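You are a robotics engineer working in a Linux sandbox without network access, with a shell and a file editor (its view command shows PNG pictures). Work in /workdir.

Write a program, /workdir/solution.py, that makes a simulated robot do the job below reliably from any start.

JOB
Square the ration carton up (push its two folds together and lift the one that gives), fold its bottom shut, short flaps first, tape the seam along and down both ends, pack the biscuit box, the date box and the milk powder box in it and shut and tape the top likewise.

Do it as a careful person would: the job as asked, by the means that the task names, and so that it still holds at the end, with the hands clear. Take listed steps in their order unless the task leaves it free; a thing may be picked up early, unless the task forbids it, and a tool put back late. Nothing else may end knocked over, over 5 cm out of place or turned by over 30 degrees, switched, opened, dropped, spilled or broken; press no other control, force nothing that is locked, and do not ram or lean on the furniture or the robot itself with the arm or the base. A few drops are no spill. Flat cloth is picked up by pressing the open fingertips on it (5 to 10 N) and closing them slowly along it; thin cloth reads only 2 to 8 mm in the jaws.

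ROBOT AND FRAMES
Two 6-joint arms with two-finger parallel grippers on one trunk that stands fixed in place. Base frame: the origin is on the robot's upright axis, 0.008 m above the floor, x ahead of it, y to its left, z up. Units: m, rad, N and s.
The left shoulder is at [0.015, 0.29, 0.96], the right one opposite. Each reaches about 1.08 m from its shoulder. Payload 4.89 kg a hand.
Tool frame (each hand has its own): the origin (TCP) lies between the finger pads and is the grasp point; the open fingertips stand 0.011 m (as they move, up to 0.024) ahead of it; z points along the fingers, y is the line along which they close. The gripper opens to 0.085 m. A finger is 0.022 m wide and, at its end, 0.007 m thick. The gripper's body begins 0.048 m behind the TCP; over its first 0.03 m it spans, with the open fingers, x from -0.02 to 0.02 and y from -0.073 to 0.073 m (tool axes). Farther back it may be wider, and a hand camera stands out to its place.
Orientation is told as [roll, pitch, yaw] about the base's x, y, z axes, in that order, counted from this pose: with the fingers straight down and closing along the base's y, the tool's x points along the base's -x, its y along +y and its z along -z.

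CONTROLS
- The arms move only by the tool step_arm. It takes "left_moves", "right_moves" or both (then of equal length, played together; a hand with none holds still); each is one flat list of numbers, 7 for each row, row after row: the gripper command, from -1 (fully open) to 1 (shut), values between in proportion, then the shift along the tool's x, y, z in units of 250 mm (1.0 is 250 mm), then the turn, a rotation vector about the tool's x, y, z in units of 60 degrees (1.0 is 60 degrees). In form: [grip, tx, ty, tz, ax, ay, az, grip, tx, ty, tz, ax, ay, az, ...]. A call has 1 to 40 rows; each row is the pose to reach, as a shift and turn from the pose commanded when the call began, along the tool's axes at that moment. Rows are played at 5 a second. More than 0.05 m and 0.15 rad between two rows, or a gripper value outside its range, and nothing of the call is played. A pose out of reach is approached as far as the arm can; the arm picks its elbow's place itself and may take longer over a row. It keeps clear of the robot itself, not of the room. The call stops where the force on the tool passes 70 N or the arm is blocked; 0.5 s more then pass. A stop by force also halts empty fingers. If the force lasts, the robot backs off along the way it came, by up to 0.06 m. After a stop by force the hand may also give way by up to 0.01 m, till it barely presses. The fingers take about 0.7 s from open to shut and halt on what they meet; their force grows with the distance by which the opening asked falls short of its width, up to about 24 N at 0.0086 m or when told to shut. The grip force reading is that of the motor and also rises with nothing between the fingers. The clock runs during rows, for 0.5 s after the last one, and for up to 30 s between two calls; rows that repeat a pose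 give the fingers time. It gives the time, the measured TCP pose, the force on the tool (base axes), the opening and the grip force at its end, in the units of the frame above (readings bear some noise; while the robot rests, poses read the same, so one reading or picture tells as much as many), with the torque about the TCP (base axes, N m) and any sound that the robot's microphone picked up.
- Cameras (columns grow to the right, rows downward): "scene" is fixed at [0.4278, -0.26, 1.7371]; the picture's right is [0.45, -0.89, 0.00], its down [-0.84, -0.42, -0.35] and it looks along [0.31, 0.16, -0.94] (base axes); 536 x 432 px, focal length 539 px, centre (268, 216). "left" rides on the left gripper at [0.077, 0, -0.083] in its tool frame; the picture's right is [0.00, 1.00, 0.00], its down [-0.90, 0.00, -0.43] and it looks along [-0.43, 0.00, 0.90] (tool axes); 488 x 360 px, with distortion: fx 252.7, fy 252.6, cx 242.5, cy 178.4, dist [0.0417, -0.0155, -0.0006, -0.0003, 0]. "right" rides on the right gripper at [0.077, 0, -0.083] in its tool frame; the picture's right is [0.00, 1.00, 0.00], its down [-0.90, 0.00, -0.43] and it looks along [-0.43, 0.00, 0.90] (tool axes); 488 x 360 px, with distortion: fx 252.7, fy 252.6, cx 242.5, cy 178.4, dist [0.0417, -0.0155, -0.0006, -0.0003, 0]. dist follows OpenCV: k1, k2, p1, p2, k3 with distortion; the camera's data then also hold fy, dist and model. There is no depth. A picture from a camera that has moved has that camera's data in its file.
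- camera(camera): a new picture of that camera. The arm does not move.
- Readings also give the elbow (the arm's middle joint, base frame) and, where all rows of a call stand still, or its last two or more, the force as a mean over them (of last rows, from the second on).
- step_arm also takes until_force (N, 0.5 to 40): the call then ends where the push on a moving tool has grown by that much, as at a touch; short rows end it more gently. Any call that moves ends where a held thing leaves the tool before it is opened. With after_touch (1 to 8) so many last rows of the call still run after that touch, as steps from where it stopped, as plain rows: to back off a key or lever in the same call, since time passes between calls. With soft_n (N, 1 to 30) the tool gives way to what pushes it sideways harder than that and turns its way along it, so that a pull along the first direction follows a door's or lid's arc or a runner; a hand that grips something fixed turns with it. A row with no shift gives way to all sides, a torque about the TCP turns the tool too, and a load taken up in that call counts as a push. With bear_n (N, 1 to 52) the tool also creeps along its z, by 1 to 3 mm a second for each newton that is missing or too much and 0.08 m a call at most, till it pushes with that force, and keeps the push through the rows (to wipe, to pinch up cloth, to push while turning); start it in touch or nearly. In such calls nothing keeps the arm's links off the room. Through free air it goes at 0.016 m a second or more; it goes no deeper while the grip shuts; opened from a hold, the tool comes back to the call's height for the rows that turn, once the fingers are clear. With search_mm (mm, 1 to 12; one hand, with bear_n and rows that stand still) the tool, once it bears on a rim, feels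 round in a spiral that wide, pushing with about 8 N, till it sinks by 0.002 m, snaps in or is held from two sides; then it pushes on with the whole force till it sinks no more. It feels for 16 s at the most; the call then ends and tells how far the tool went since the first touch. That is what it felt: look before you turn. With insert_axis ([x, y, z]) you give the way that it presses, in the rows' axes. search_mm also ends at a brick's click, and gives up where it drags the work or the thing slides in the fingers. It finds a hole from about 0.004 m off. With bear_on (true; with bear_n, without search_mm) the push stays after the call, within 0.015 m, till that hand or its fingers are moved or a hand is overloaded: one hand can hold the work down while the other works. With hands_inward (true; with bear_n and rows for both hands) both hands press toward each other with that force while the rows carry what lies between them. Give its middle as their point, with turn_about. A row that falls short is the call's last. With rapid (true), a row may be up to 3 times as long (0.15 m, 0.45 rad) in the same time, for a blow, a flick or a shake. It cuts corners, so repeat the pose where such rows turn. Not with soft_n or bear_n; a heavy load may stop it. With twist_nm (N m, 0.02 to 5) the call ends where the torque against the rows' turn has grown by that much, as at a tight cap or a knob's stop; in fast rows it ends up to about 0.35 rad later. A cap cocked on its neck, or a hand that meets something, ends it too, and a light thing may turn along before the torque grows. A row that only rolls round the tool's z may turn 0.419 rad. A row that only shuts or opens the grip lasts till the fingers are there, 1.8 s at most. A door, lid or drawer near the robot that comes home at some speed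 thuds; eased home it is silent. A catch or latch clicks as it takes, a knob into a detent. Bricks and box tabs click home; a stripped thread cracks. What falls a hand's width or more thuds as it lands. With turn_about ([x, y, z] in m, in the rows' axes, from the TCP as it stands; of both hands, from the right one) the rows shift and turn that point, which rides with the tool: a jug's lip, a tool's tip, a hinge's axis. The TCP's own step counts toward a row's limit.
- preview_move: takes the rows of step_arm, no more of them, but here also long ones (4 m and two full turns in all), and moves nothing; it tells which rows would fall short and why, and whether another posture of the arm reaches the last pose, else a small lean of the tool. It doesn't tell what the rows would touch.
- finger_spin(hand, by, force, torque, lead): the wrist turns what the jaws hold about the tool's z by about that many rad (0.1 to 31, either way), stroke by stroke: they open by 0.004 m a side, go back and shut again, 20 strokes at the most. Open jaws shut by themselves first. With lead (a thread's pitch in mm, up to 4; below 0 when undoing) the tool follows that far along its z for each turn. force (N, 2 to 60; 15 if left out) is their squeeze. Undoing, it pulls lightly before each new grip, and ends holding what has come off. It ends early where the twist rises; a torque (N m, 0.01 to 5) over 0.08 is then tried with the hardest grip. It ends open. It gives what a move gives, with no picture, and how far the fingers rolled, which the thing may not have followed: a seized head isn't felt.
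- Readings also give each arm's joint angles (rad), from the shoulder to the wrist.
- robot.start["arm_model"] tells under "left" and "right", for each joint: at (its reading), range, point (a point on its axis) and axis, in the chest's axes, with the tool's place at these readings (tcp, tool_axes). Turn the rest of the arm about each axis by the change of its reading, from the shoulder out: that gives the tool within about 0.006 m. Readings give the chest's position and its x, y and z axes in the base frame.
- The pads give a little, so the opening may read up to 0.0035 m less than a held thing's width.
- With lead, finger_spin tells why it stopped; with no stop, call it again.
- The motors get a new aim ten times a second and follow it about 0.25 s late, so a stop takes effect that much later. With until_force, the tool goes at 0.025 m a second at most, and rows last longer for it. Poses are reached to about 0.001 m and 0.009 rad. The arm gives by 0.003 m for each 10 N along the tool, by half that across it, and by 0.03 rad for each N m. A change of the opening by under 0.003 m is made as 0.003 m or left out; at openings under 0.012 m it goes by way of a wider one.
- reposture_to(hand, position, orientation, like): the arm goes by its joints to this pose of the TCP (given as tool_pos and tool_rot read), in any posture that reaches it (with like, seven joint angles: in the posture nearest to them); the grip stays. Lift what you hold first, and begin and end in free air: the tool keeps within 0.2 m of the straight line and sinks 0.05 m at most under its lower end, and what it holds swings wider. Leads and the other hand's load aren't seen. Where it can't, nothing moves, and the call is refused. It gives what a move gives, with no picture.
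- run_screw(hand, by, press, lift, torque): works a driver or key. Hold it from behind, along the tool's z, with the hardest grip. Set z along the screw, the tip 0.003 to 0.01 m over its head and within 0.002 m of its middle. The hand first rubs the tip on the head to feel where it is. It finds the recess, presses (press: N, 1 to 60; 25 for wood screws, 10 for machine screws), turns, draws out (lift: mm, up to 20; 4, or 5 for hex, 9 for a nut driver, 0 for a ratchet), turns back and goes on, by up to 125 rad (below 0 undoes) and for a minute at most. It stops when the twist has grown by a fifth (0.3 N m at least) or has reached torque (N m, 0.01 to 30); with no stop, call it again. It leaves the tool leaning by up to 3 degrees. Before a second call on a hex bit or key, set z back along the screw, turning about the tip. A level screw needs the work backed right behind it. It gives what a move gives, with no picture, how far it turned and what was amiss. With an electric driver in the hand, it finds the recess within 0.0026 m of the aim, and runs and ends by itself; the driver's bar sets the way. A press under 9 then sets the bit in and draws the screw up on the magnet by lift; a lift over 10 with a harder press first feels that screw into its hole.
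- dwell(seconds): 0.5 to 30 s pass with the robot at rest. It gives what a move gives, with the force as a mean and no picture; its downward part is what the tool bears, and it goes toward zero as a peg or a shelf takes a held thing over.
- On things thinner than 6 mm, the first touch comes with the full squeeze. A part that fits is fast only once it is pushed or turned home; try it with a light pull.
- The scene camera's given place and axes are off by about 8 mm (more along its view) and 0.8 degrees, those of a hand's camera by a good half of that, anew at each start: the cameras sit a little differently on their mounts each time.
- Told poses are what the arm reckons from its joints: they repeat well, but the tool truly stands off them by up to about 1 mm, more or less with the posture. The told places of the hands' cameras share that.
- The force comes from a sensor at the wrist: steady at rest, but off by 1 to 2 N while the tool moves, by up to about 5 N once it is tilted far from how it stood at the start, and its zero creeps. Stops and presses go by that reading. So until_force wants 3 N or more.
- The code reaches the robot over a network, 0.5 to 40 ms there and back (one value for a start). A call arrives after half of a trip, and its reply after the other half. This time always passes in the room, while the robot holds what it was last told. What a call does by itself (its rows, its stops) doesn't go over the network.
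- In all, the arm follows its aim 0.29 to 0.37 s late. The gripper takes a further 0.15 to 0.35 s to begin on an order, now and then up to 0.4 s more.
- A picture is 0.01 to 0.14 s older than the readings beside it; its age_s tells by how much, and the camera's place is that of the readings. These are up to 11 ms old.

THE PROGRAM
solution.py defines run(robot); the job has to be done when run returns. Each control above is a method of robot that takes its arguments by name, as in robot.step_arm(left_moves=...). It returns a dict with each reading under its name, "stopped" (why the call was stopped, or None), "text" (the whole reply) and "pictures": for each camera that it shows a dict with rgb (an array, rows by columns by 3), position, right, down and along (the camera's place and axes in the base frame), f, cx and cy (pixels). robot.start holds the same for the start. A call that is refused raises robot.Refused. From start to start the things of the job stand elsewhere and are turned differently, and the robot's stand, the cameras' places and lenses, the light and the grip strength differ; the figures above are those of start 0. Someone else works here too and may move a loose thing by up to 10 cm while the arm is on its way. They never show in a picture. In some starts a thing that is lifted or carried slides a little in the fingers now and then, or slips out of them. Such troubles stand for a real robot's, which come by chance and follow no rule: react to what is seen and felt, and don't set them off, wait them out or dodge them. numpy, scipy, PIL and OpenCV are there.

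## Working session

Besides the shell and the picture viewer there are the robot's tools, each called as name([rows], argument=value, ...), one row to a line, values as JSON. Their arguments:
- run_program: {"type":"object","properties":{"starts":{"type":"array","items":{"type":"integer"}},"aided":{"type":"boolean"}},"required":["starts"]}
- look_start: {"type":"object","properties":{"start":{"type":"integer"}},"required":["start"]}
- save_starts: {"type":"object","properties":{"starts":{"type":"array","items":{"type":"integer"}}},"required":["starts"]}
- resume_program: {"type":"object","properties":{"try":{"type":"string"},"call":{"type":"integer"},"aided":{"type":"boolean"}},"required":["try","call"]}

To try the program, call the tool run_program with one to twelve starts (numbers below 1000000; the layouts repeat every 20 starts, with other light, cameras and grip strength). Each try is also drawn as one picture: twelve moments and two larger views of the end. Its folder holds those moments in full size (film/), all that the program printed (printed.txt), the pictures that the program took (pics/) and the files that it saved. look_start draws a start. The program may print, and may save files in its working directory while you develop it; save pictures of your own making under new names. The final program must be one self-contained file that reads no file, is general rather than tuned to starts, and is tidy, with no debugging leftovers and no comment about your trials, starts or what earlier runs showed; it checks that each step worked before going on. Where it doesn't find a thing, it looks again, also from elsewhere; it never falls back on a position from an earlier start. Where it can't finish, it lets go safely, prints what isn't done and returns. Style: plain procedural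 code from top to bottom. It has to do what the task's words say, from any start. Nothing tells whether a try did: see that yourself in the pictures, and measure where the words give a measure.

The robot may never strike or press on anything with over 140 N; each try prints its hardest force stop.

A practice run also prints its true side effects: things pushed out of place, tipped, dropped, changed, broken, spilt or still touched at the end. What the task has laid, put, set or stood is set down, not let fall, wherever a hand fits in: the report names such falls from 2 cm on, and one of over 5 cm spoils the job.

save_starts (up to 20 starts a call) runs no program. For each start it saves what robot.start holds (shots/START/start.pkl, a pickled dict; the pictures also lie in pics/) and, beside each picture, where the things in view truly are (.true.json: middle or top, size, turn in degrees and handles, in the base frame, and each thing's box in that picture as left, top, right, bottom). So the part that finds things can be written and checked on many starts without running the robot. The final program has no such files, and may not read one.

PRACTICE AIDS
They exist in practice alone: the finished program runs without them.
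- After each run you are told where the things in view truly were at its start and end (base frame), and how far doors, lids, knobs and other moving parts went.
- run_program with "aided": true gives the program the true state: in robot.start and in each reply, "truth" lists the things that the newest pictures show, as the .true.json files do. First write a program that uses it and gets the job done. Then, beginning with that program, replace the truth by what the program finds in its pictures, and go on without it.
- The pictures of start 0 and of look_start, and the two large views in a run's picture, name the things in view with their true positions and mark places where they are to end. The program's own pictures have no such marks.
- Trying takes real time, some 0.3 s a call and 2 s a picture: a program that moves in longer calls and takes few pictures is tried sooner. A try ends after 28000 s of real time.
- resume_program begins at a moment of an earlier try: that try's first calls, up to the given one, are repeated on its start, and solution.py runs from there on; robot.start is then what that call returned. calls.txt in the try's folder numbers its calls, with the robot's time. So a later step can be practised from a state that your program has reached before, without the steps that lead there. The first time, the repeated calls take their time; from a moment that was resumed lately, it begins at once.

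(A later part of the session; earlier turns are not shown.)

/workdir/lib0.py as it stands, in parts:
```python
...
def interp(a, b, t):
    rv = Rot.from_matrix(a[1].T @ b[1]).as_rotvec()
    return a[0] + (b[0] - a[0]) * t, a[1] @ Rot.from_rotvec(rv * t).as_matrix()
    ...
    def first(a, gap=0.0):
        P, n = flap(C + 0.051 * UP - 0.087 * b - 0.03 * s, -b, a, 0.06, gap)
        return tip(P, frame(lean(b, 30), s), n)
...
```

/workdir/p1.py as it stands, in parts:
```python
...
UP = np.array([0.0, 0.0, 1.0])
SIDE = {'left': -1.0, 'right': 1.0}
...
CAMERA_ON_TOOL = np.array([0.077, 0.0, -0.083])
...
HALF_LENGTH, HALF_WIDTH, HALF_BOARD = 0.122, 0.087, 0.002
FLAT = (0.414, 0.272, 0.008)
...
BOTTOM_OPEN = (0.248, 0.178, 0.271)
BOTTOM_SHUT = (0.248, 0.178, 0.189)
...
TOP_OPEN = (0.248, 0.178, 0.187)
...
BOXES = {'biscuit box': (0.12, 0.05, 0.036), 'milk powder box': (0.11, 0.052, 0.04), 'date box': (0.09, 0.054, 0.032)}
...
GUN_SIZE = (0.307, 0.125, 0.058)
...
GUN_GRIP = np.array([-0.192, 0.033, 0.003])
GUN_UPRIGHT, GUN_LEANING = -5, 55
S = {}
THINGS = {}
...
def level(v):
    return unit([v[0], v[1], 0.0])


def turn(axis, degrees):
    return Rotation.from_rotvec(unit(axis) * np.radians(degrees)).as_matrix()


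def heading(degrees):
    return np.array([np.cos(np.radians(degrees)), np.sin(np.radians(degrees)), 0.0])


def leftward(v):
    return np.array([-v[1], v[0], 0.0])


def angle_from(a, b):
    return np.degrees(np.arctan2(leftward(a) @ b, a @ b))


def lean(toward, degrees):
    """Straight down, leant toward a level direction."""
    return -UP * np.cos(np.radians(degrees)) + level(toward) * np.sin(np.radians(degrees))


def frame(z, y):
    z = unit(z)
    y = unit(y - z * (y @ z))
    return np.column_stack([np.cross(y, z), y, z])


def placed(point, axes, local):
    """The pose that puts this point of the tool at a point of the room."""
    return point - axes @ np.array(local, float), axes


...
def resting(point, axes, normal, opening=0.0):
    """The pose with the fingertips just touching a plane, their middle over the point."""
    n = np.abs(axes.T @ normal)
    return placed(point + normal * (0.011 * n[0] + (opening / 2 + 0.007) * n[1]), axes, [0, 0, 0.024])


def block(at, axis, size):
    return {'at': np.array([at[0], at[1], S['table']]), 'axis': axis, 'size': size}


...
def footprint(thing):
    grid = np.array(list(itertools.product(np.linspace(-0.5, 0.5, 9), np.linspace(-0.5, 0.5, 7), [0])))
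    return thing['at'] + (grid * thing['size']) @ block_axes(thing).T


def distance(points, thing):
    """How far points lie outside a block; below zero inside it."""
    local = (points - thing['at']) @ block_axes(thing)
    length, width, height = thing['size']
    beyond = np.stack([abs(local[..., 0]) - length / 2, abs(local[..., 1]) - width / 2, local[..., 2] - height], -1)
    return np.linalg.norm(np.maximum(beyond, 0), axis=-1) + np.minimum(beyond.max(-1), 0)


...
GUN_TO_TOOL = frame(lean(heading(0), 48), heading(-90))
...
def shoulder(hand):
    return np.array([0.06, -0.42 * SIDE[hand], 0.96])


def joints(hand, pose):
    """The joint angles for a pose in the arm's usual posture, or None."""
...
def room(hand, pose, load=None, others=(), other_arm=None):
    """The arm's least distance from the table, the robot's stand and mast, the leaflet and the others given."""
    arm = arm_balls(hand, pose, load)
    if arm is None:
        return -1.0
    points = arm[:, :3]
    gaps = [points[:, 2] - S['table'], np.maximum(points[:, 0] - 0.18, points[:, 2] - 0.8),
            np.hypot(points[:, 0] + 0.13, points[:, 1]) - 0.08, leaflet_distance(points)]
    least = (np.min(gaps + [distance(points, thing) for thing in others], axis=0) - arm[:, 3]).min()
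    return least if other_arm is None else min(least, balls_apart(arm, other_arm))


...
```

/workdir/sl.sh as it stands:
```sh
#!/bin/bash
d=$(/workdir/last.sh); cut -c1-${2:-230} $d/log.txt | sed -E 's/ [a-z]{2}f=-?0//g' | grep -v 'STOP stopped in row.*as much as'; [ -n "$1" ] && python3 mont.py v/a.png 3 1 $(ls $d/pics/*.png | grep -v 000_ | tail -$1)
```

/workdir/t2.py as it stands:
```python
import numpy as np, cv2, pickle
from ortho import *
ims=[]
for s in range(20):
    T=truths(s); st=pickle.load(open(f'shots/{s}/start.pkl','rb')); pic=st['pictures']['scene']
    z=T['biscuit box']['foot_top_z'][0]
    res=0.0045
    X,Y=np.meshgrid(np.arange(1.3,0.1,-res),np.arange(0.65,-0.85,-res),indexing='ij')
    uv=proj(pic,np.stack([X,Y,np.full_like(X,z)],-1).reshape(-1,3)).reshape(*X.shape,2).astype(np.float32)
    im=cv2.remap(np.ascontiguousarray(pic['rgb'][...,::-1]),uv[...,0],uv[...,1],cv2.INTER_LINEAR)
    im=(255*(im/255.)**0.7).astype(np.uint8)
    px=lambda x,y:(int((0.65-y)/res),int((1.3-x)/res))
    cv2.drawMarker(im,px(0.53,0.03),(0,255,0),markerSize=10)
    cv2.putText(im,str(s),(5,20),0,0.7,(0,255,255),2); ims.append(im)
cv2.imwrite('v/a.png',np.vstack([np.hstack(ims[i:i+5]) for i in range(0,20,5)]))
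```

View /workdir/v/a.png

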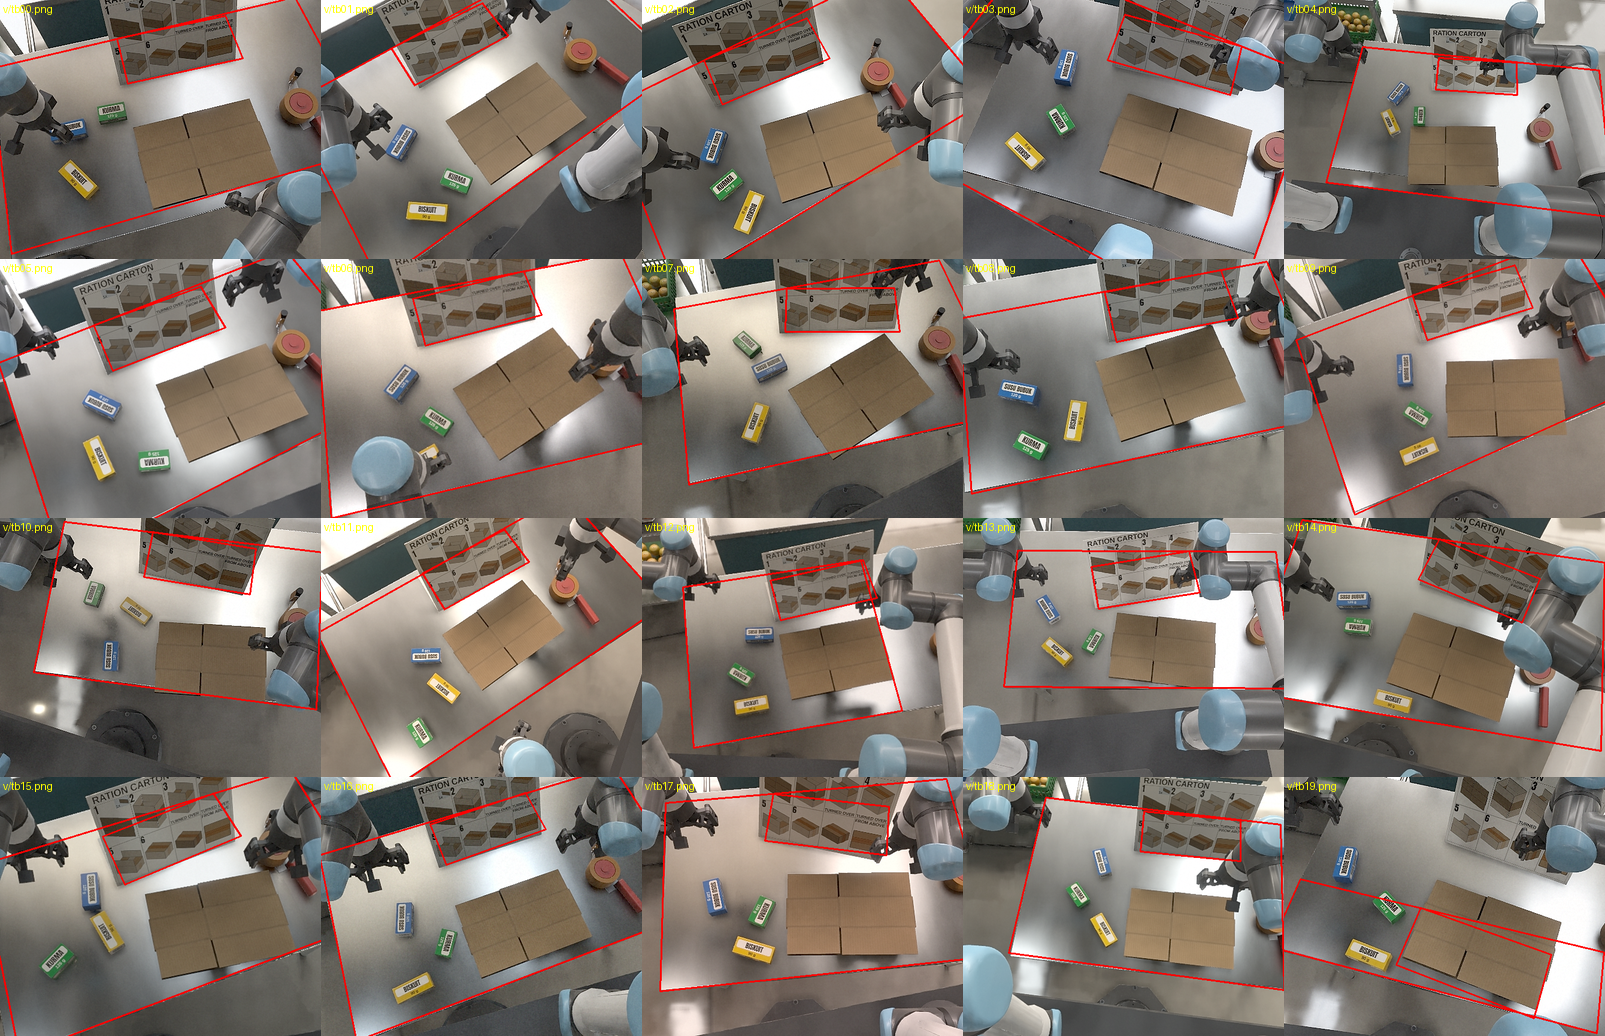

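```bash
cd /workdir && python3 t2.py; ls runs/030_start16 runs/031_start16; cat runs/018_start16/log.txt | cut -c1-220 | sed -E 's/ [a-z]{2}f=-?0//g' | head -40
```

```text
runs/030_start16:
calls.txt
film
film.png
log.txt
pics
printed.txt
solution.py

runs/031_start16:
calls.txt
film
film.png
log.txt
pics
printed.txt
solution.py
[ 0.5265 -0.0865  0.74  ] [-0.01 -1.    0.  ]
STOP stopped in row 10 (left hand): the force on the tool changed by as much as was asked; the 
STOP stopped in row 10 (right hand): the force on the tool changed by as much as was asked; the
STOP stopped in row 7 (right hand): the force on the tool changed by as much as was asked; the 
touch t=68.2 FL [-0.2, 2.4, -0.1] FR [-0.1, -0.5, 0.4] bw=178 lw=2 [0.526, -0.085, 0.742] -90.0 0 
off left 0.011724461570795956 [0.1, 32.4, 4.0] [0.464, 0.606, 0.0, 1.85, 2.44, 1.604, -1.114]
off right 0.011057577085382473 [-0.8, -33.8, 0.8] [-0.204, 0.396, 0.0, 2.262, 2.665, 1.595, -1.768]
pushed t=71.3 FL [0.1, 32.4, 4.0] FR [-0.8, -33.8, 0.8] bw=178 lw=2 [0.527, -0.085, 0.742] -90.0 0 
10 t=75.9 FL [0.5, 26.6, 5.7] FR [-1.1, -26.5, 2.4] bw=170 lw=10 [0.527, -0.085, 0.742] -90.0 0 
30 t=79.6 FL [-0.3, 4.0, 1.0] FR [-0.5, -4.2, 0.6] bw=152 lw=28 [0.526, -0.084, 0.743] -90.0 0 
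60 t=83.2 FL [-1.5, 6.7, 11.0] FR [0.3, -3.7, 2.3] bw=119 lw=61 [0.526, -0.083, 0.745] -90.0 1 
80 t=85.9 FL [-3.9, 6.4, 15.3] FR [-0.5, -1.6, 1.3] bw=98 lw=82 [0.526, -0.083, 0.746] -91.0 2 
85 t=87.5 FL [-4.1, 6.5, 14.9] FR [-0.6, -1.3, 1.2] bw=93 lw=87 [0.526, -0.083, 0.746] -90.0 2 
STOP stopped in row 16 (left hand): the held thing left the tool; the commanded pose is now the measured one
32 t=91.8 FL [-0.1, 1.4, 0.7] FR [0.3, -0.6, 0.9] bw=135 lw=45 [0.526, -0.085, 0.742] -91.0 0 ['stopped in row 16 (left hand): the held thing left the tool; the commanded pose is now t
free t=94.5 FL [-0.5, 0.9, 0.6] FR [-0.2, -0.4, 0.6] bw=150 lw=30 [0.526, -0.079, 0.742] -90.0 0 
in t=101.7 FL [0.9, 0.5, 2.8] FR [-0.4, 0.4, 1.0] bw=153 lw=27 [0.526, -0.077, 0.742] -90.0 0 
STOP stopped in row 8 (left hand): the force on the tool changed by as much as was asked; the c
pinned t=104.6 FL [1.3, 1.7, 11.9] FR [-0.2, 0.2, 0.9] bw=153 lw=27 [0.526, -0.077, 0.742] -90.0 0 
under t=108.7 FL [1.2, 1.5, 12.0] FR [0.7, -0.5, 0.2] bw=155 lw=25 [0.526, -0.077, 0.742] -90.0 0 
90 t=115.3 FL [1.1, 1.3, 12.1] FR [1.2, -2.1, 0.6] bw=91 lw=89 [0.526, -0.077, 0.742] -90.0 0 
top 120 t=119.0 FL [1.0, 1.3, 12.1] FR [-0.1, -1.3, 0.9] bw=61 lw=119 [0.526, -0.077, 0.742] -90.0 0 
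back t=123.6 FL [0.9, 1.7, 12.1] FR [-0.5, 0.4, 0.3] bw=126 lw=54 [0.526, -0.077, 0.742] -90.0 0 
90 t=126.3 FL [1.2, 1.3, 11.7] FR [0.0, -1.5, -0.3] bw=91 lw=89 [0.526, -0.077, 0.742] -90.0 0 
top 135 t=129.9 FL [1.1, 1.0, 11.8] FR [-0.9, -0.9, 0.7] bw=46 lw=134 rbf=-1 [0.526, -0.077, 0.742] -90.0 0 
back t=134.6 FL [1.0, 1.8, 12.3] FR [0.8, -0.3, -0.4] bw=109 lw=71 rbf=-1 [0.526, -0.077, 0.742] -90.0 0 
90 t=137.2 FL [1.5, 1.1, 11.6] FR [-0.8, -0.6, 0.2] bw=91 lw=89 rbf=-1 [0.526, -0.077, 0.742] -90.0 0 
top t=140.9 FL [0.9, 0.9, 11.8] FR [-0.6, -1.3, 0.7] bw=46 lw=134 rbf=-2 rw=134 [0.526, -0.077, 0.742] -90.0 0 
dwelt t=161.4 FL [1.2, 1.3, 12.1] FR [-0.7, -0.7, 0.5] bw=46 lw=134 rbf=-2 rw=134 [0.526, -0.077, 0.742] -90.0 0 
back t=166.1 FL [1.0, 1.3, 12.3] FR [0.1, 0.0, -0.2] bw=87 lw=93 rbf=-1 rw=93 [0.526, -0.077, 0.742] -90.0 0 
dwelt t=186.6 FL [1.2, 1.3, 12.0] FR [0.2, 0.2, -0.2] bw=87 lw=93 rbf=-1 rw=93 [0.526, -0.077, 0.742] -90.0 0 
```

View /workdir/v/a.png

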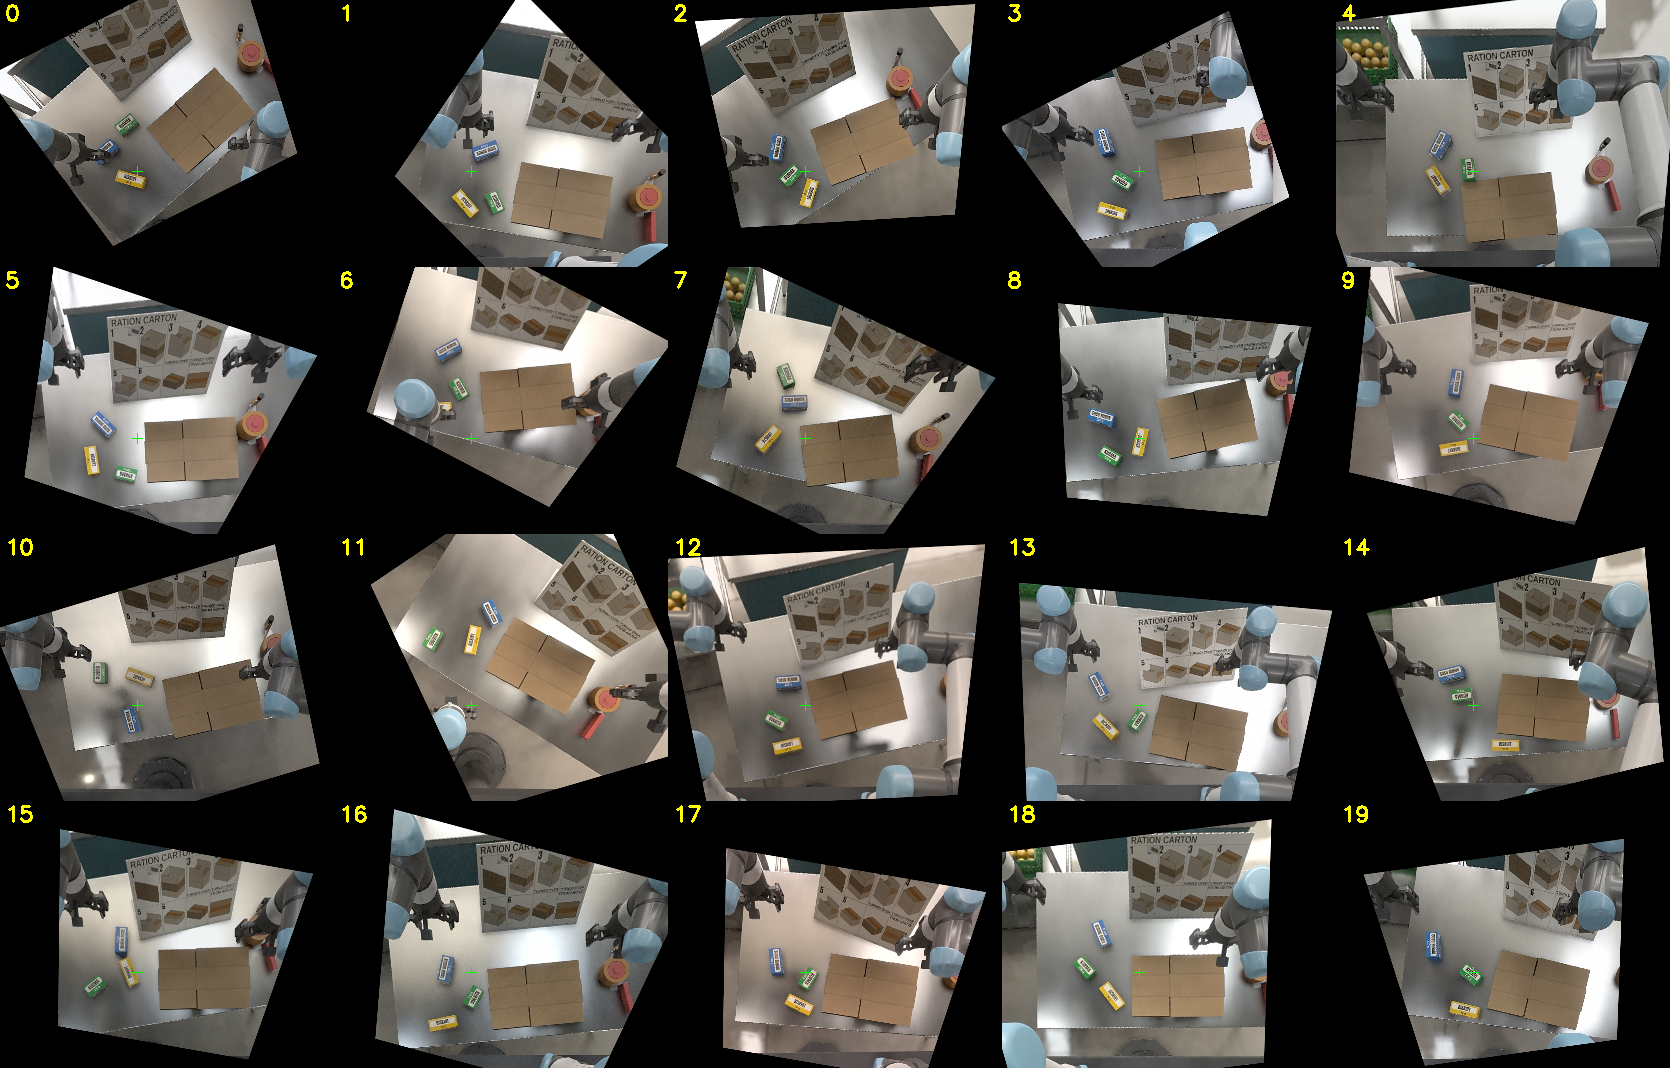

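```bash
cd /workdir && cat > p2.py <<'E'


# ---------------------------------------------------------------- the poses of the job

def viewpoint(hand, thing):
    """The hand's camera straight over the thing, or as near to that as the arm reaches."""
    length, width, height = thing['size']
    eye = thing['at'] + (height + 0.17 + 0.7 * max(width, 0.65 * length)) * UP
    for back in np.arange(0, 0.3, 0.02):
        poses = [placed(eye + back * level(shoulder(hand) - eye), frame(lean(leftward(y), 17), y), CAMERA_ON_TOOL)
                 for y in (thing['axis'], -thing['axis'])]
        poses = [pose for pose in poses if room(hand, pose, 'fingers', obstacles()) > 0.015]
        if poses:
            return min(poses, key=lambda pose: abs(joints(hand, pose)[5]))
    raise RuntimeError('the %s hand cannot get its camera over the place' % hand)


def flat_pose(hand, flat, out, height, tilt=0):
    """The fingertips' inner edges this far out from the flat carton's middle."""
    outward = SIDE[hand] * flat['axis']
    return placed(flat['at'] + out * outward + height * UP, frame(lean(-outward, tilt), -leftward(outward)), [-0.011, 0, 0.022])


def fold_pose(hand, flat, angle, push=0.0):
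    """The left fingers at the fold that stays; the right ones at the fold that rises, then on the wall under it."""
    if hand == 'left':
        return flat_pose(hand, flat, FLAT[0] / 2 - push, 0.0015, np.interp(angle, [35, 70], [0, 20]))
    out = np.interp(angle, [90, 100], [0.17, 0.15]) * np.cos(np.radians(angle))
    height = np.interp(angle, [50, 90], [0.17, 0.155]) * np.sin(np.radians(angle)) - np.interp(angle, [90, 135], [0.006, 0])
    return flat_pose(hand, flat, FLAT[0] / 2 - 0.17 + out - push, height)


def pin_pose(flat, out, height):
    """The left fingers in the carton's near mouth, over the flap that lies on the table."""
    inward = leftward(flat['axis'])
    point = flat['at'] - 0.035 * flat['axis'] - out * inward + height * UP
    return placed(point, frame(lean(inward, 45), -flat['axis']), [0.011, 0, 0.022])


def roll_pose(hand, middle, across, half, angle):
    """The fingertips on a wall, half a span from the carton's middle, turned about the line between the hands."""
    outward = SIDE[hand] * across
    axes = turn(across, angle) @ frame(lean(-outward, 40), -leftward(outward))
    return placed(middle + half * outward, axes, [-0.011, 0, 0.019])


def rim(carton):
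    """The middle between the creases of the upper short flaps."""
    return carton['at'] + (0.184 if carton['size'] in (BOTTOM_OPEN, BOTTOM_SHUT) else 0.101) * UP


def carry_pose(hand, carton, lift):
    """The fingers around an upright short flap. A standing carton's axis points to the left hand's end."""
    return rim(carton) - SIDE[hand] * HALF_LENGTH * carton['axis'] + (0.068 + lift) * UP, frame(-UP, carton['axis'])


def flap_point(hinge, out, angle, radius, gap):
    """A point over the outer face of a flap that is folded in by this angle, and that face's normal."""
    folding = turn(leftward(out), -angle)
    return hinge + folding @ (radius * UP + (HALF_BOARD + gap) * out), folding @ out


def flap_pose(carton, flap, angle, gap=0.0):
    """The fingers on one of the four flaps, or pinching the near corner of the right one."""
    near, right = carton['axis'], leftward(carton['axis'])
    short, long = rim(carton), rim(carton) + 2 * HALF_BOARD * UP
    if flap == 'near':
        point, normal = flap_point(short + HALF_LENGTH * near, near, angle, np.interp(angle, [0, 90], [0.06, 0.04]), gap)
        return resting(point, frame(lean(-near, 45), -right), normal)
    if flap == 'far':
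        radius = np.interp(angle, [40, 90], [0.068, 0.0795])
        point, _ = flap_point(short - HALF_LENGTH * near - 0.011 * right, -near, angle, radius, gap)
        return placed(point, frame(lean(right, 10), near), [-0.011, -0.0425, 0.011])
    if flap == 'right':
        point, normal = flap_point(long + HALF_WIDTH * right - 0.03 * near, right, angle, 0.06, gap)
        return resting(point, frame(lean(-right, 30), near), normal)
    if flap == 'left':
        radius = np.interp(angle, [40, 90], [0.07, 0.062])
        point, _ = flap_point(long - HALF_WIDTH * right + 0.055 * near, -right, angle, radius, gap)
        return placed(point, frame(lean(-near, 20), -right), [0.011, 0.025, 0.021])
    point, _ = flap_point(long + HALF_WIDTH * right + 0.105 * near, right, angle, 0.075, -HALF_BOARD)
    return placed(point, turn(near, angle) @ frame(lean(-near, 40), -right), [0, 0, gap])


def steady_pose(carton, gap):
    """The left fingers on the shut carton, beside the seam."""
    near, right = carton['axis'], leftward(carton['axis'])
    return resting(rim(carton) + (0.006 + gap) * UP - 0.06 * right + 0.03 * near, frame(lean(right, 40), near), UP)


def gun_pose(roller, axes):
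    return roller + axes @ GUN_GRIP, axes @ GUN_TO_TOOL


def tape_pose(carton, along, height, tilt):
    """The gun's roller this far from the middle of the seam, its handle tilted toward the near end."""
    near = carton['axis']
    forward, axle = lean(-near, tilt), leftward(near)
    return gun_pose(rim(carton) + along * near + (0.006 + height) * UP, np.column_stack([forward, np.cross(axle, forward), axle]))


def box_pose(box, tilt, lift):
    """The fingers across a box, a little past its middle, so that it hangs centred under the hand's bulk."""
    point = box['at'] + 0.01 * box['axis'] + (box['size'][2] - 0.008 + lift) * UP
    return point, frame(lean(box['axis'], tilt), leftward(box['axis']))


def berth(carton, size, along):
    """A box lying across the floor of the carton."""
    across = leftward(carton['axis'])
    return {'at': carton['at'] + along * carton['axis'] + 0.008 * across + 0.008 * UP, 'axis': across, 'size': size}


# ---------------------------------------------------------------- choosing places

def obstacles(*left_out):
    return [thing for name, thing in THINGS.items() if name not in ('leaflet', *left_out, *S['load'].values())]


def grown(thing, by_length, by_width):
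    return dict(thing, size=np.add(thing['size'], [2 * by_length, 2 * by_width, 0]))


def clearance(thing, others):
    """How far a thing stands from the table's edges, from the leaflet and from the others."""
    points = footprint(thing)
    return min(-distance(points, S['table top']).max(), *(distance(points, other).min() for other in (THINGS['leaflet'], *others)))


def offset(a, b):
    """How far the ends of a carton have to go from one place to the other."""
    return np.linalg.norm(a['at'] - b['at']) + 0.2 * np.linalg.norm(a['axis'] - b['axis'])


def between(a, b, share):
    axis = turn(UP, share * angle_from(a['axis'], b['axis'])) @ a['axis']
    return block(a['at'] + share * (b['at'] - a['at']), axis, a['size'])


def places_near(thing, reach, angles):
    """Places around a thing, the nearest first."""
    marks = np.arange(-reach, reach + 0.01, 0.02)
    axes = [turn(UP, angle) @ thing['axis'] for angle in angles]
    places = [block(thing['at'] + [x, y, 0], axis, thing['size']) for x, y, axis in itertools.product(marks, marks, axes)]
    return sorted(places, key=lambda place: offset(place, thing))


def squaring_poses(flat):
    tube = block(flat['at'] - 0.085 * flat['axis'], -flat['axis'], BOTTOM_OPEN)
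    yield 'left', pin_pose(flat, 0.15, 0.02), None
    for hand in SIDE:
        for height, angle in ((0.089, 40), (0.136, -50), (0.25, -50)):
            yield hand, roll_pose(hand, tube['at'] + height * UP, flat['axis'], 0.14, angle), None
        yield hand, carry_pose(hand, tube, 0.08), None
        for angle in (3, 90, 145):
            yield hand, fold_pose(hand, flat, angle), None


def closing_poses(site):
    for size in (TOP_OPEN, BOTTOM_OPEN):
        carton = dict(site, size=size)
        yield 'right', tape_pose(carton, -0.145, -0.05, GUN_UPRIGHT), 'tape gun'
        yield 'right', tape_pose(carton, 0.145, -0.05, GUN_LEANING), 'tape gun'
        for hand, flap, angle, gap in (('left', 'near', 0, 0.02), ('left', 'corner', 0, 0.05), ('left', 'corner', 62, 0.05),
                                       ('left', 'left', 0, 0.02), ('right', 'far', 0, 0.02), ('right', 'right', 90, 0)):
            yield hand, flap_pose(carton, flap, angle, gap), 'fingers'
        for hand in SIDE:
            yield hand, carry_pose(hand, carton, 0.08), 'fingers'
    for hand in SIDE:
        for height, angle in ((0.124, 40), (0.054, -50), (0.25, -50)):
            yield hand, roll_pose(hand, site['at'] + height * UP, leftward(site['axis']), 0.1, angle), None
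    yield 'left', box_pose(berth(site, BOXES['date box'], -0.04), 0, 0), None


def suits(site, poses, margin):
    gun = [THINGS['tape gun']]
    return clearance(site, [grown(gun[0], 0.03, 0.03)]) > margin and \
        all(room(hand, pose, load, gun) > margin for hand, pose, load in poses(site))


def find_site(wish, poses):
    """The place nearest to the wish where the carton is well on the table and the arms have room for these poses."""
    places = places_near(wish, 0.3, np.arange(-30, 31, 10))
    for margin in (0.025, 0.012, 0.0):
        for site in places:
            if suits(site, poses, margin):
                return site
    raise RuntimeError('there is no room on the table to work on the carton')
E
python3 - <<'E'
import re
s=open('/workdir/p1.py').read()
s=s.replace('''    """The arm's least distance from the table, the robot's stand and mast, the leaflet and the others given."""''','''    """The arm's least distance from its full stretch, the table, the robot's stand and mast, the leaflet and the others."""''')
s=s.replace('''    least = (np.min(gaps + [distance(points, thing) for thing in others], axis=0) - arm[:, 3]).min()
''','''    gaps += [distance(points, thing) for thing in others]
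    least = min((np.min(gaps, axis=0) - arm[:, 3]).min(), 0.1 * joints(hand, pose)[2] ** 2)
''')
open('/workdir/p1.py','w').write(s)
E
cat > t12.py <<'E'
import pickle, time, sys
exec(open('p1.py').read()+open('p2.py').read())
np.set_printoptions(precision=3,suppress=True,linewidth=200)
for s in map(int,sys.argv[1:]):
    T,tb=pickle.load(open(f'v/things{s}.pkl','rb')); THINGS.clear(); THINGS.update(T); S.update({'table':0.74,'table top':tb,'load':{}})
    if 'tape gun' not in T: THINGS['tape gun']=block([0.47,-0.66],heading(19),GUN_SIZE)
    t0=time.time(); o=[]
    for wish,poses in ((T['carton'],squaring_poses),(block([0.53,0.03],heading(160),BOTTOM_OPEN),closing_poses)):
        try:
            f=find_site(wish,poses); o.append('%s %4.0f off %.2f room %.3f cl %.3f'%(f['at'][:2],angle_from(heading(0),f['axis']),offset(f,wish),min(room(h,p,l) for h,p,l in poses(f)),clearance(f,[])))
        except RuntimeError as e: o.append('none'); print([round(room(h,p,l),3) for h,p,l in poses(wish)])
    print('%2d'%s,T['carton']['at'][:2],' | '.join(o),'%.0fs'%(time.time()-t0))
    if s==16:
        for wish,poses in ((block([0.5265,-0.17],heading(-90),FLAT),squaring_poses),(block([0.53,0.03],heading(162),BOTTOM_OPEN),closing_poses)): print('  ',np.array([room(h,p,l) for h,p,l in poses(wish)]))
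E
seq 0 18 | OMP_NUM_THREADS=1 xargs -P 2 -n 10 python3 t12.py | sort -n
```

```text
   [-0.001  0.029  0.102  0.105  0.065  0.105  0.105  0.105  0.105  0.105  0.04   0.058  0.105  0.105  0.105  0.105  0.105  0.105  0.105  0.105  0.105  0.026  0.105  0.086  0.026  0.105  0.065]
   [0.028 0.073 0.105 0.105 0.105 0.057 0.048 0.048 0.073 0.105 0.105 0.105 0.058 0.105 0.105]
 0 [ 0.752 -0.252] [0.652 0.028]  -78 off 0.40 room 0.028 cl 0.033 | [0.53 0.03]  160 off 0.00 room 0.026 cl 0.031 1s
[-1.0, np.float64(-0.008), np.float64(0.006), np.float64(0.006), np.float64(0.103), np.float64(-0.004), np.float64(-0.012), np.float64(-0.012), np.float64(0.073), np.float64(0.079), np.float64(0.105), np.float64(0.105), np.float64(0.023), np.float64(0.105), np.float64(0.084)]
[np.float64(-0.096), np.float64(0.029), np.float64(0.102), np.float64(0.105), np.float64(0.071), np.float64(0.105), np.float64(0.016), np.float64(0.062), np.float64(0.105), np.float64(0.034), np.float64(-0.055), np.float64(0.057), np.float64(0.105), np.float64(0.105), np.float64(0.105), np.float64(0.105), np.float64(0.058), np.float64(0.104), np.float64(0.105), np.float64(0.076), np.float64(0.105), np.float64(0.026), np.float64(0.105), np.float64(0.086), np.float64(0.026), np.float64(0.105), np.float64(0.012)]
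 1 [ 0.401 -0.373] [ 0.501 -0.373] -100 off 0.10 room 0.028 cl 0.071 | [0.53 0.03]  160 off 0.00 room 0.026 cl 0.105 0s
 2 [ 0.662 -0.226] [ 0.622 -0.046]  -69 off 0.18 room 0.028 cl 0.030 | [0.53 0.03]  160 off 0.00 room 0.026 cl 0.029 0s
 3 [ 0.563 -0.255] [ 0.563 -0.155]  -82 off 0.10 room 0.028 cl 0.082 | [0.53 0.03]  160 off 0.00 room 0.026 cl 0.072 0s
 4 [ 0.365 -0.125] [ 0.505 -0.125]  -84 off 0.14 room 0.028 cl 0.045 | [0.49 0.03]  150 off 0.07 room 0.026 cl 0.069 0s
 5 [ 0.474 -0.208] [ 0.514 -0.128]  -88 off 0.09 room 0.028 cl 0.052 | [0.47 0.01]  170 off 0.10 room 0.026 cl 0.086 0s
 6 [ 0.707 -0.219] [ 0.707 -0.139]  -84 off 0.08 room 0.028 cl 0.026 | [ 0.65 -0.09]  170 off 0.20 room 0.026 cl 0.027 0s
 7 [ 0.471 -0.159] [ 0.491 -0.119] -103 off 0.11 room 0.028 cl 0.046 | [0.53 0.03]  160 off 0.00 room 0.026 cl 0.054 0s
 8 [ 0.613 -0.27 ] [ 0.593 -0.25 ]  -77 off 0.03 room 0.028 cl 0.030 | [0.55 0.05]  160 off 0.03 room 0.026 cl 0.037 0s
 9 [ 0.599 -0.211] [ 0.639 -0.151]  -92 off 0.11 room 0.028 cl 0.032 | [0.57 0.07]  160 off 0.06 room 0.026 cl 0.026 0s
10 [ 0.557 -0.304] [ 0.597 -0.224]  -78 off 0.09 room 0.028 cl 0.038 | [0.55 0.03]  160 off 0.02 room 0.026 cl 0.029 0s
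11 [ 0.707 -0.27 ] [ 0.707 -0.23 ]  -88 off 0.14 room 0.028 cl 0.006 | [ 0.61 -0.25] -170 off 0.39 room 0.014 cl 0.017 8s
12 [ 0.554 -0.195] [ 0.554 -0.155]  -76 off 0.04 room 0.028 cl 0.035 | [0.51 0.03]  160 off 0.02 room 0.026 cl 0.058 0s
13 [ 0.339 -0.154] none | none 6s
14 [ 0.519 -0.283] [ 0.539 -0.263]  -96 off 0.03 room 0.028 cl 0.056 | [0.53 0.03]  160 off 0.00 room 0.026 cl 0.088 0s
15 [ 0.503 -0.264] [ 0.503 -0.204]  -78 off 0.09 room 0.028 cl 0.030 | [0.49 0.03]  150 off 0.07 room 0.026 cl 0.047 0s
16 [ 0.425 -0.253] [ 0.505 -0.253]  -84 off 0.08 room 0.028 cl 0.092 | [0.51 0.03]  150 off 0.05 room 0.026 cl 0.089 0s
17 [ 0.449 -0.256] [ 0.489 -0.216]  -99 off 0.06 room 0.027 cl 0.039 | [0.53 0.03]  160 off 0.00 room 0.026 cl 0.099 0s
18 [ 0.468 -0.137] [ 0.508 -0.057]  -90 off 0.09 room 0.028 cl 0.083 | [0.53 0.03]  160 off 0.00 room 0.026 cl 0.096 0s
```

```bash
cd /workdir && for r in 031 036; do cat runs/${r}_start16/log.txt | cut -c1-260 | sed -E 's/ [a-z]{2}f=-?0//g; s/dL \[[^]]*\]//; s/ [a-z]{2,3}=-?[0-9]+//g' | head -34; done; grep -o "stopped in[^']*" runs/018_start16/log.txt | sort | uniq | head -5; grep -h STOP runs/*/log.txt | sed -E 's/[0-9]+/N/g' | cut -c1-170 | sort | uniq -c
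```

```text
0.022 31.4
lifted t=311.5 FL [-1.1, 0.3, 11.5] FR [-0.2, -1.5, -4.3] [0.499, -0.051, 0.877] -18.0 90 
over t=318.8 FL [-1.6, 0.0, 11.8] FR [0.2, -0.1, -3.9] [0.499, -0.051, 0.877] -18.0 90 
lp t=320.1 FL [-1.0, -1.0, 21.8] FR [0.4, -0.2, -4.2] [0.499, -0.05, 0.877] -18.0 90 
press t=323.8 FL [-0.6, -1.2, 21.7] FR [3.8, -1.1, -4.0] [0.5, -0.049, 0.877] -18.0 90 
-0.04 t=325.6 FL [-0.7, -1.0, 21.8] FR [3.5, -1.3, -4.2] [0.5, -0.049, 0.877] -18.0 90 
-0.02 t=327.5 FL [-1.3, -0.7, 22.2] FR [3.3, -1.2, -4.6] [0.5, -0.049, 0.877] -18.0 90 ['heard: rip']
0 t=329.3 FL [-0.9, -1.0, 21.9] FR [2.2, -0.9, -4.0] [0.5, -0.049, 0.877] -18.0 90 ['heard: rip']
edge t=331.6 FL [-0.6, -1.1, 21.8] FR [0.0, -0.3, -3.6] [0.5, -0.049, 0.877] -18.0 90 
-0.11 t=333.0 FL [-0.3, -1.0, 21.9] FR [0.6, -0.4, -3.7] [0.5, -0.049, 0.877] -18.0 90 
-0.07 t=335.9 FL [-0.3, -1.0, 21.6] FR [0.6, -0.8, -3.6] [0.5, -0.049, 0.877] -18.0 90 
-0.01 t=339.5 FL [-0.3, -1.0, 21.8] FR [1.0, -0.5, -4.2] [0.5, -0.049, 0.877] -18.0 90 ['heard: snap']
end t=339.5 FL [-0.3, -1.0, 21.8] FR [1.0, -0.5, -4.2] [0.5, -0.049, 0.877] -18.0 90 ['heard: snap']
end t=339.5 FL [-0.3, -1.0, 21.8] FR [1.0, -0.5, -4.2] [0.5, -0.049, 0.877] -18.0 90 ['heard: snap']
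STOP stopped in row 5 (left hand): the held thing left the tool; the commanded pose is now the measured one 
left off t=342.4 FL [-0.1, 1.4, 1.0] FR [1.2, -0.6, -3.5] [0.497, -0.049, 0.877] -18.0 90 
hold t=349.5 FL [-2.4, 0.7, 9.3] FR [1.1, -0.7, -3.1] [0.497, -0.05, 0.877] -18.0 90 
0.03 t=354.0 FL [-2.1, 1.3, 9.3] FR [0.7, -0.8, 1.9] [0.497, -0.05, 0.877] -18.0 90 ['heard: rip, rip']
0.08 t=361.4 FL [-2.1, 0.9, 9.3] FR [1.1, -0.6, 1.6] [0.497, -0.05, 0.877] -18.0 90 ['heard: rip, rip']
0.12 t=368.5 FL [-1.8, 1.4, 9.0] FR [0.4, -1.5, 0.7] [0.497, -0.05, 0.877] -18.0 90 ['heard: rip, rip']
edge t=368.5 FL [-1.8, 1.4, 9.0] FR [0.4, -1.5, 0.7] [0.497, -0.05, 0.877] -18.0 90 ['heard: rip, rip']
edge t=370.8 FL [-1.2, 0.4, 8.6] FR [-3.4, -0.7, -2.2] [0.497, -0.05, 0.877] -18.0 90 ['heard: rip']
-0.02 t=372.6 FL [-1.4, 0.6, 8.8] FR [-3.0, -0.9, -3.1] [0.498, -0.05, 0.877] -18.0 90 
-0.04 t=374.5 FL [-1.0, 0.8, 9.0] FR [-3.2, -0.7, -3.4] [0.498, -0.05, 0.877] -18.0 90 
-0.06 t=376.3 FL [-1.1, 0.6, 9.1] FR [-2.5, -0.6, -4.1] [0.498, -0.05, 0.877] -18.0 90 
down t=376.3 FL [-1.1, 0.6, 9.1] FR [-2.5, -0.6, -4.1] [0.498, -0.05, 0.877] -18.0 90 
65 t=378.0 FL [0.6, 1.5, 10.2] FR [-3.2, -0.8, -4.1] [0.498, -0.05, 0.877] -18.0 90 
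60 t=379.5 FL [0.4, 0.9, 10.3] FR [-0.7, -1.2, -4.7] [0.498, -0.05, 0.877] -18.0 90 
55 t=381.0 FL [0.3, 1.5, 10.4] FR [-0.9, -1.8, -4.2] [0.498, -0.05, 0.877] -18.0 90 
50 t=382.4 FL [0.1, 1.4, 10.2] FR [0.1, -1.7, -4.7] [0.498, -0.05, 0.877] -18.0 90 
0.15 t=383.9 FL [0.4, 1.1, 10.3] FR [-0.3, -1.4, -4.5] [0.498, -0.05, 0.877] -18.0 90 
0.17 t=386.1 FL [0.3, 1.3, 10.4] FR [0.3, -1.2, -4.0] [0.498, -0.05, 0.877] -18.0 90 
0.2 t=389.0 FL [0.1, 1.3, 10.2] FR [0.5, -1.6, -4.0] [0.498, -0.05, 0.877] -18.0 90 
up t=392.6 FL [-0.2, 1.4, 10.2] FR [0.4, -0.9, -4.2] [0.498, -0.05, 0.877] -18.0 90 ['heard: snap']
hold t=396.8 FL [-4.8, 1.0, 25.4] FR [0.2, -0.5, -3.8]  dR [-0.5 -0.1  0.1] [ 0. -0. -0.] [0.498, -0.049, 0.877] -18.0 90 
press 50 Fs 7.3 Fz 2.3 Mb -0.051 at 0.1348 -0.0133 ['heard: rip']
  30 Fs 6.4 Fz 2.4 Mb 0.133 at 0.1346 -0.0337 ['heard: rip']
  50 Fs 6.7 Fz 2.2 Mb 0.026 at 0.1346 -0.0528 ['heard: rip']
  70 Fs 6.4 Fz 2.5 Mb 0.102 at 0.1342 -0.0732 []
  off Fs -0.9 Fz -1.0 Mb -0.002 at 0.1616 -0.0513 []
press 58 Fs 8.8 Fz 3.1 Mb -0.073 at 0.1335 -0.0124 ['heard: rip']
  30 Fs 8.1 Fz 2.4 Mb -0.014 at 0.1334 -0.0338 ['heard: rip']
  50 Fs 6.9 Fz 2.5 Mb 0.095 at 0.1331 -0.0525 ['heard: rip']
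  70 Fs 7.8 Fz 2.5 Mb 0.001 at 0.1331 -0.0731 []
  off Fs -0.2 Fz -0.3 Mb -0.034 at 0.1611 -0.0509 []
press 65 Fs 8.8 Fz 2.5 Mb -0.105 at 0.1322 -0.0122 ['heard: rip']
  30 Fs 9.6 Fz 3.7 Mb -0.013 at 0.1320 -0.0317 ['heard: rip']
  50 Fs 8.4 Fz 3.0 Mb 0.072 at 0.1320 -0.0518 ['heard: rip']
  70 Fs 8.6 Fz 2.3 Mb -0.122 at 0.1321 -0.0725 []
  off Fs -0.2 Fz 0.1 Mb 0.079 at 0.1614 -0.0507 []
STOP None ["right hand out of reach, approached as far as the arm can: row 1 (row 1: the arm would meet the robot's body; short by 0.007 m and 0.035 rad)"]
press 72 Fs 9.2 Fz 0.7 Mb -0.022 at 0.1317 -0.0137 ['heard: rip']
  30 Fs 7.0 Fz 0.7 Mb 0.239 at 0.1314 -0.0337 ['heard: rip']
  50 Fs 7.9 Fz 1.5 Mb 0.250 at 0.1309 -0.0520 ['heard: rip']
  70 Fs 7.7 Fz 1.4 Mb 0.206 at 0.1311 -0.0733 []
STOP None ["right hand out of reach, approached as far as the arm can: row 4 (row 4: the arm would meet the robot's body; short by 0.006 m and 0.0 rad)"]
  off Fs -0.6 Fz -0.3 Mb -0.029 at 0.1548 -0.0529 []
top 0.016 Fs 0.1 Fz 0.5 Mb -0.010 at -0.1110 0.0170 []
  -70 Fs -0.6 Fz -0.2 Mb 0.173 at -0.0712 0.0178 []
top 0.014 Fs -0.1 Fz -0.3 Mb 0.016 at -0.1109 0.0151 []
  -70 Fs -0.2 Fz 0.0 Mb 0.053 at -0.0715 0.0149 []
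top 0.013 Fs 0.1 Fz -0.1 Mb -0.033 at -0.1111 0.0143 []
  -70 Fs 0.0 Fz 0.0 Mb -0.003 at -0.0709 0.0139 []
top 0.012 Fs 0.3 Fz 0.4 Mb -0.098 at -0.1103 0.0133 []
  -70 Fs -0.3 Fz 0.2 Mb 0.096 at -0.0711 0.0130 []
top 0.011 Fs 0.3 Fz 0.6 Mb -0.085 at -0.1108 0.0122 []
  -70 Fs -0.7 Fz 0.1 Mb 0.201 at -0.0706 0.0118 []
top 0.010 Fs -0.2 Fz 0.5 Mb 0.073 at -0.1113 0.0115 []
stopped in row 10 (left hand): the force on the tool changed by as much as was asked; the 
stopped in row 10 (right hand): the force on the tool changed by as much as was asked; the
stopped in row 16 (left hand): the held thing left the tool; the commanded pose is now the measured one
stopped in row 7 (right hand): the force on the tool changed by as much as was asked; the 
stopped in row 8 (left hand): the force on the tool changed by as much as was asked; the c
      7 STOP None ["right hand out of reach, approached as far as the arm can: row N (row N: the arm would meet the robot's body; short by N.N m and N.N rad)"]
      2 STOP None ['left hand out of reach, approached as far as the arm can: row N (row N: joint N at its end (N is at the shoulder); short by N.N m and N.N rad)']
      5 STOP stopped in row N (left hand): the force on the tool changed by as much as was asked; the 
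      8 STOP stopped in row N (left hand): the force on the tool changed by as much as was asked; the c
      3 STOP stopped in row N (left hand): the force on the tool changed by as much as was asked; the commanded pose now lies on the row's line, as far along as the tool got 
      2 STOP stopped in row N (left hand): the force on the tool passed its limit at N N (the readings are from after the stop) (hand on the other arm); the commanded pose is now
      3 STOP stopped in row N (left hand): the force on the tool passed its limit at N N (the readings are from after the stop); the commanded pose is now the measured one 
      1 STOP stopped in row N (left hand): the held thing left the tool; the commanded pose is now the measured one
      3 STOP stopped in row N (left hand): the held thing left the tool; the commanded pose is now the measured one 
      7 STOP stopped in row N (right hand): the force on the tool changed by as much as was asked; the
     12 STOP stopped in row N (right hand): the force on the tool changed by as much as was asked; the 
      1 STOP stopped in row N (right hand): the force on the tool changed by as much as was asked; the commanded pose now lies on the row's line, as far along as the tool got 
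      1 STOP stopped in row N (right hand): the force on the tool passed its limit at N N (the readings are from after the stop); the commanded pose is now the measured one
      1 STOP stopped in row N (right hand): the held thing left the tool; the commanded pose is now the measured one 
```

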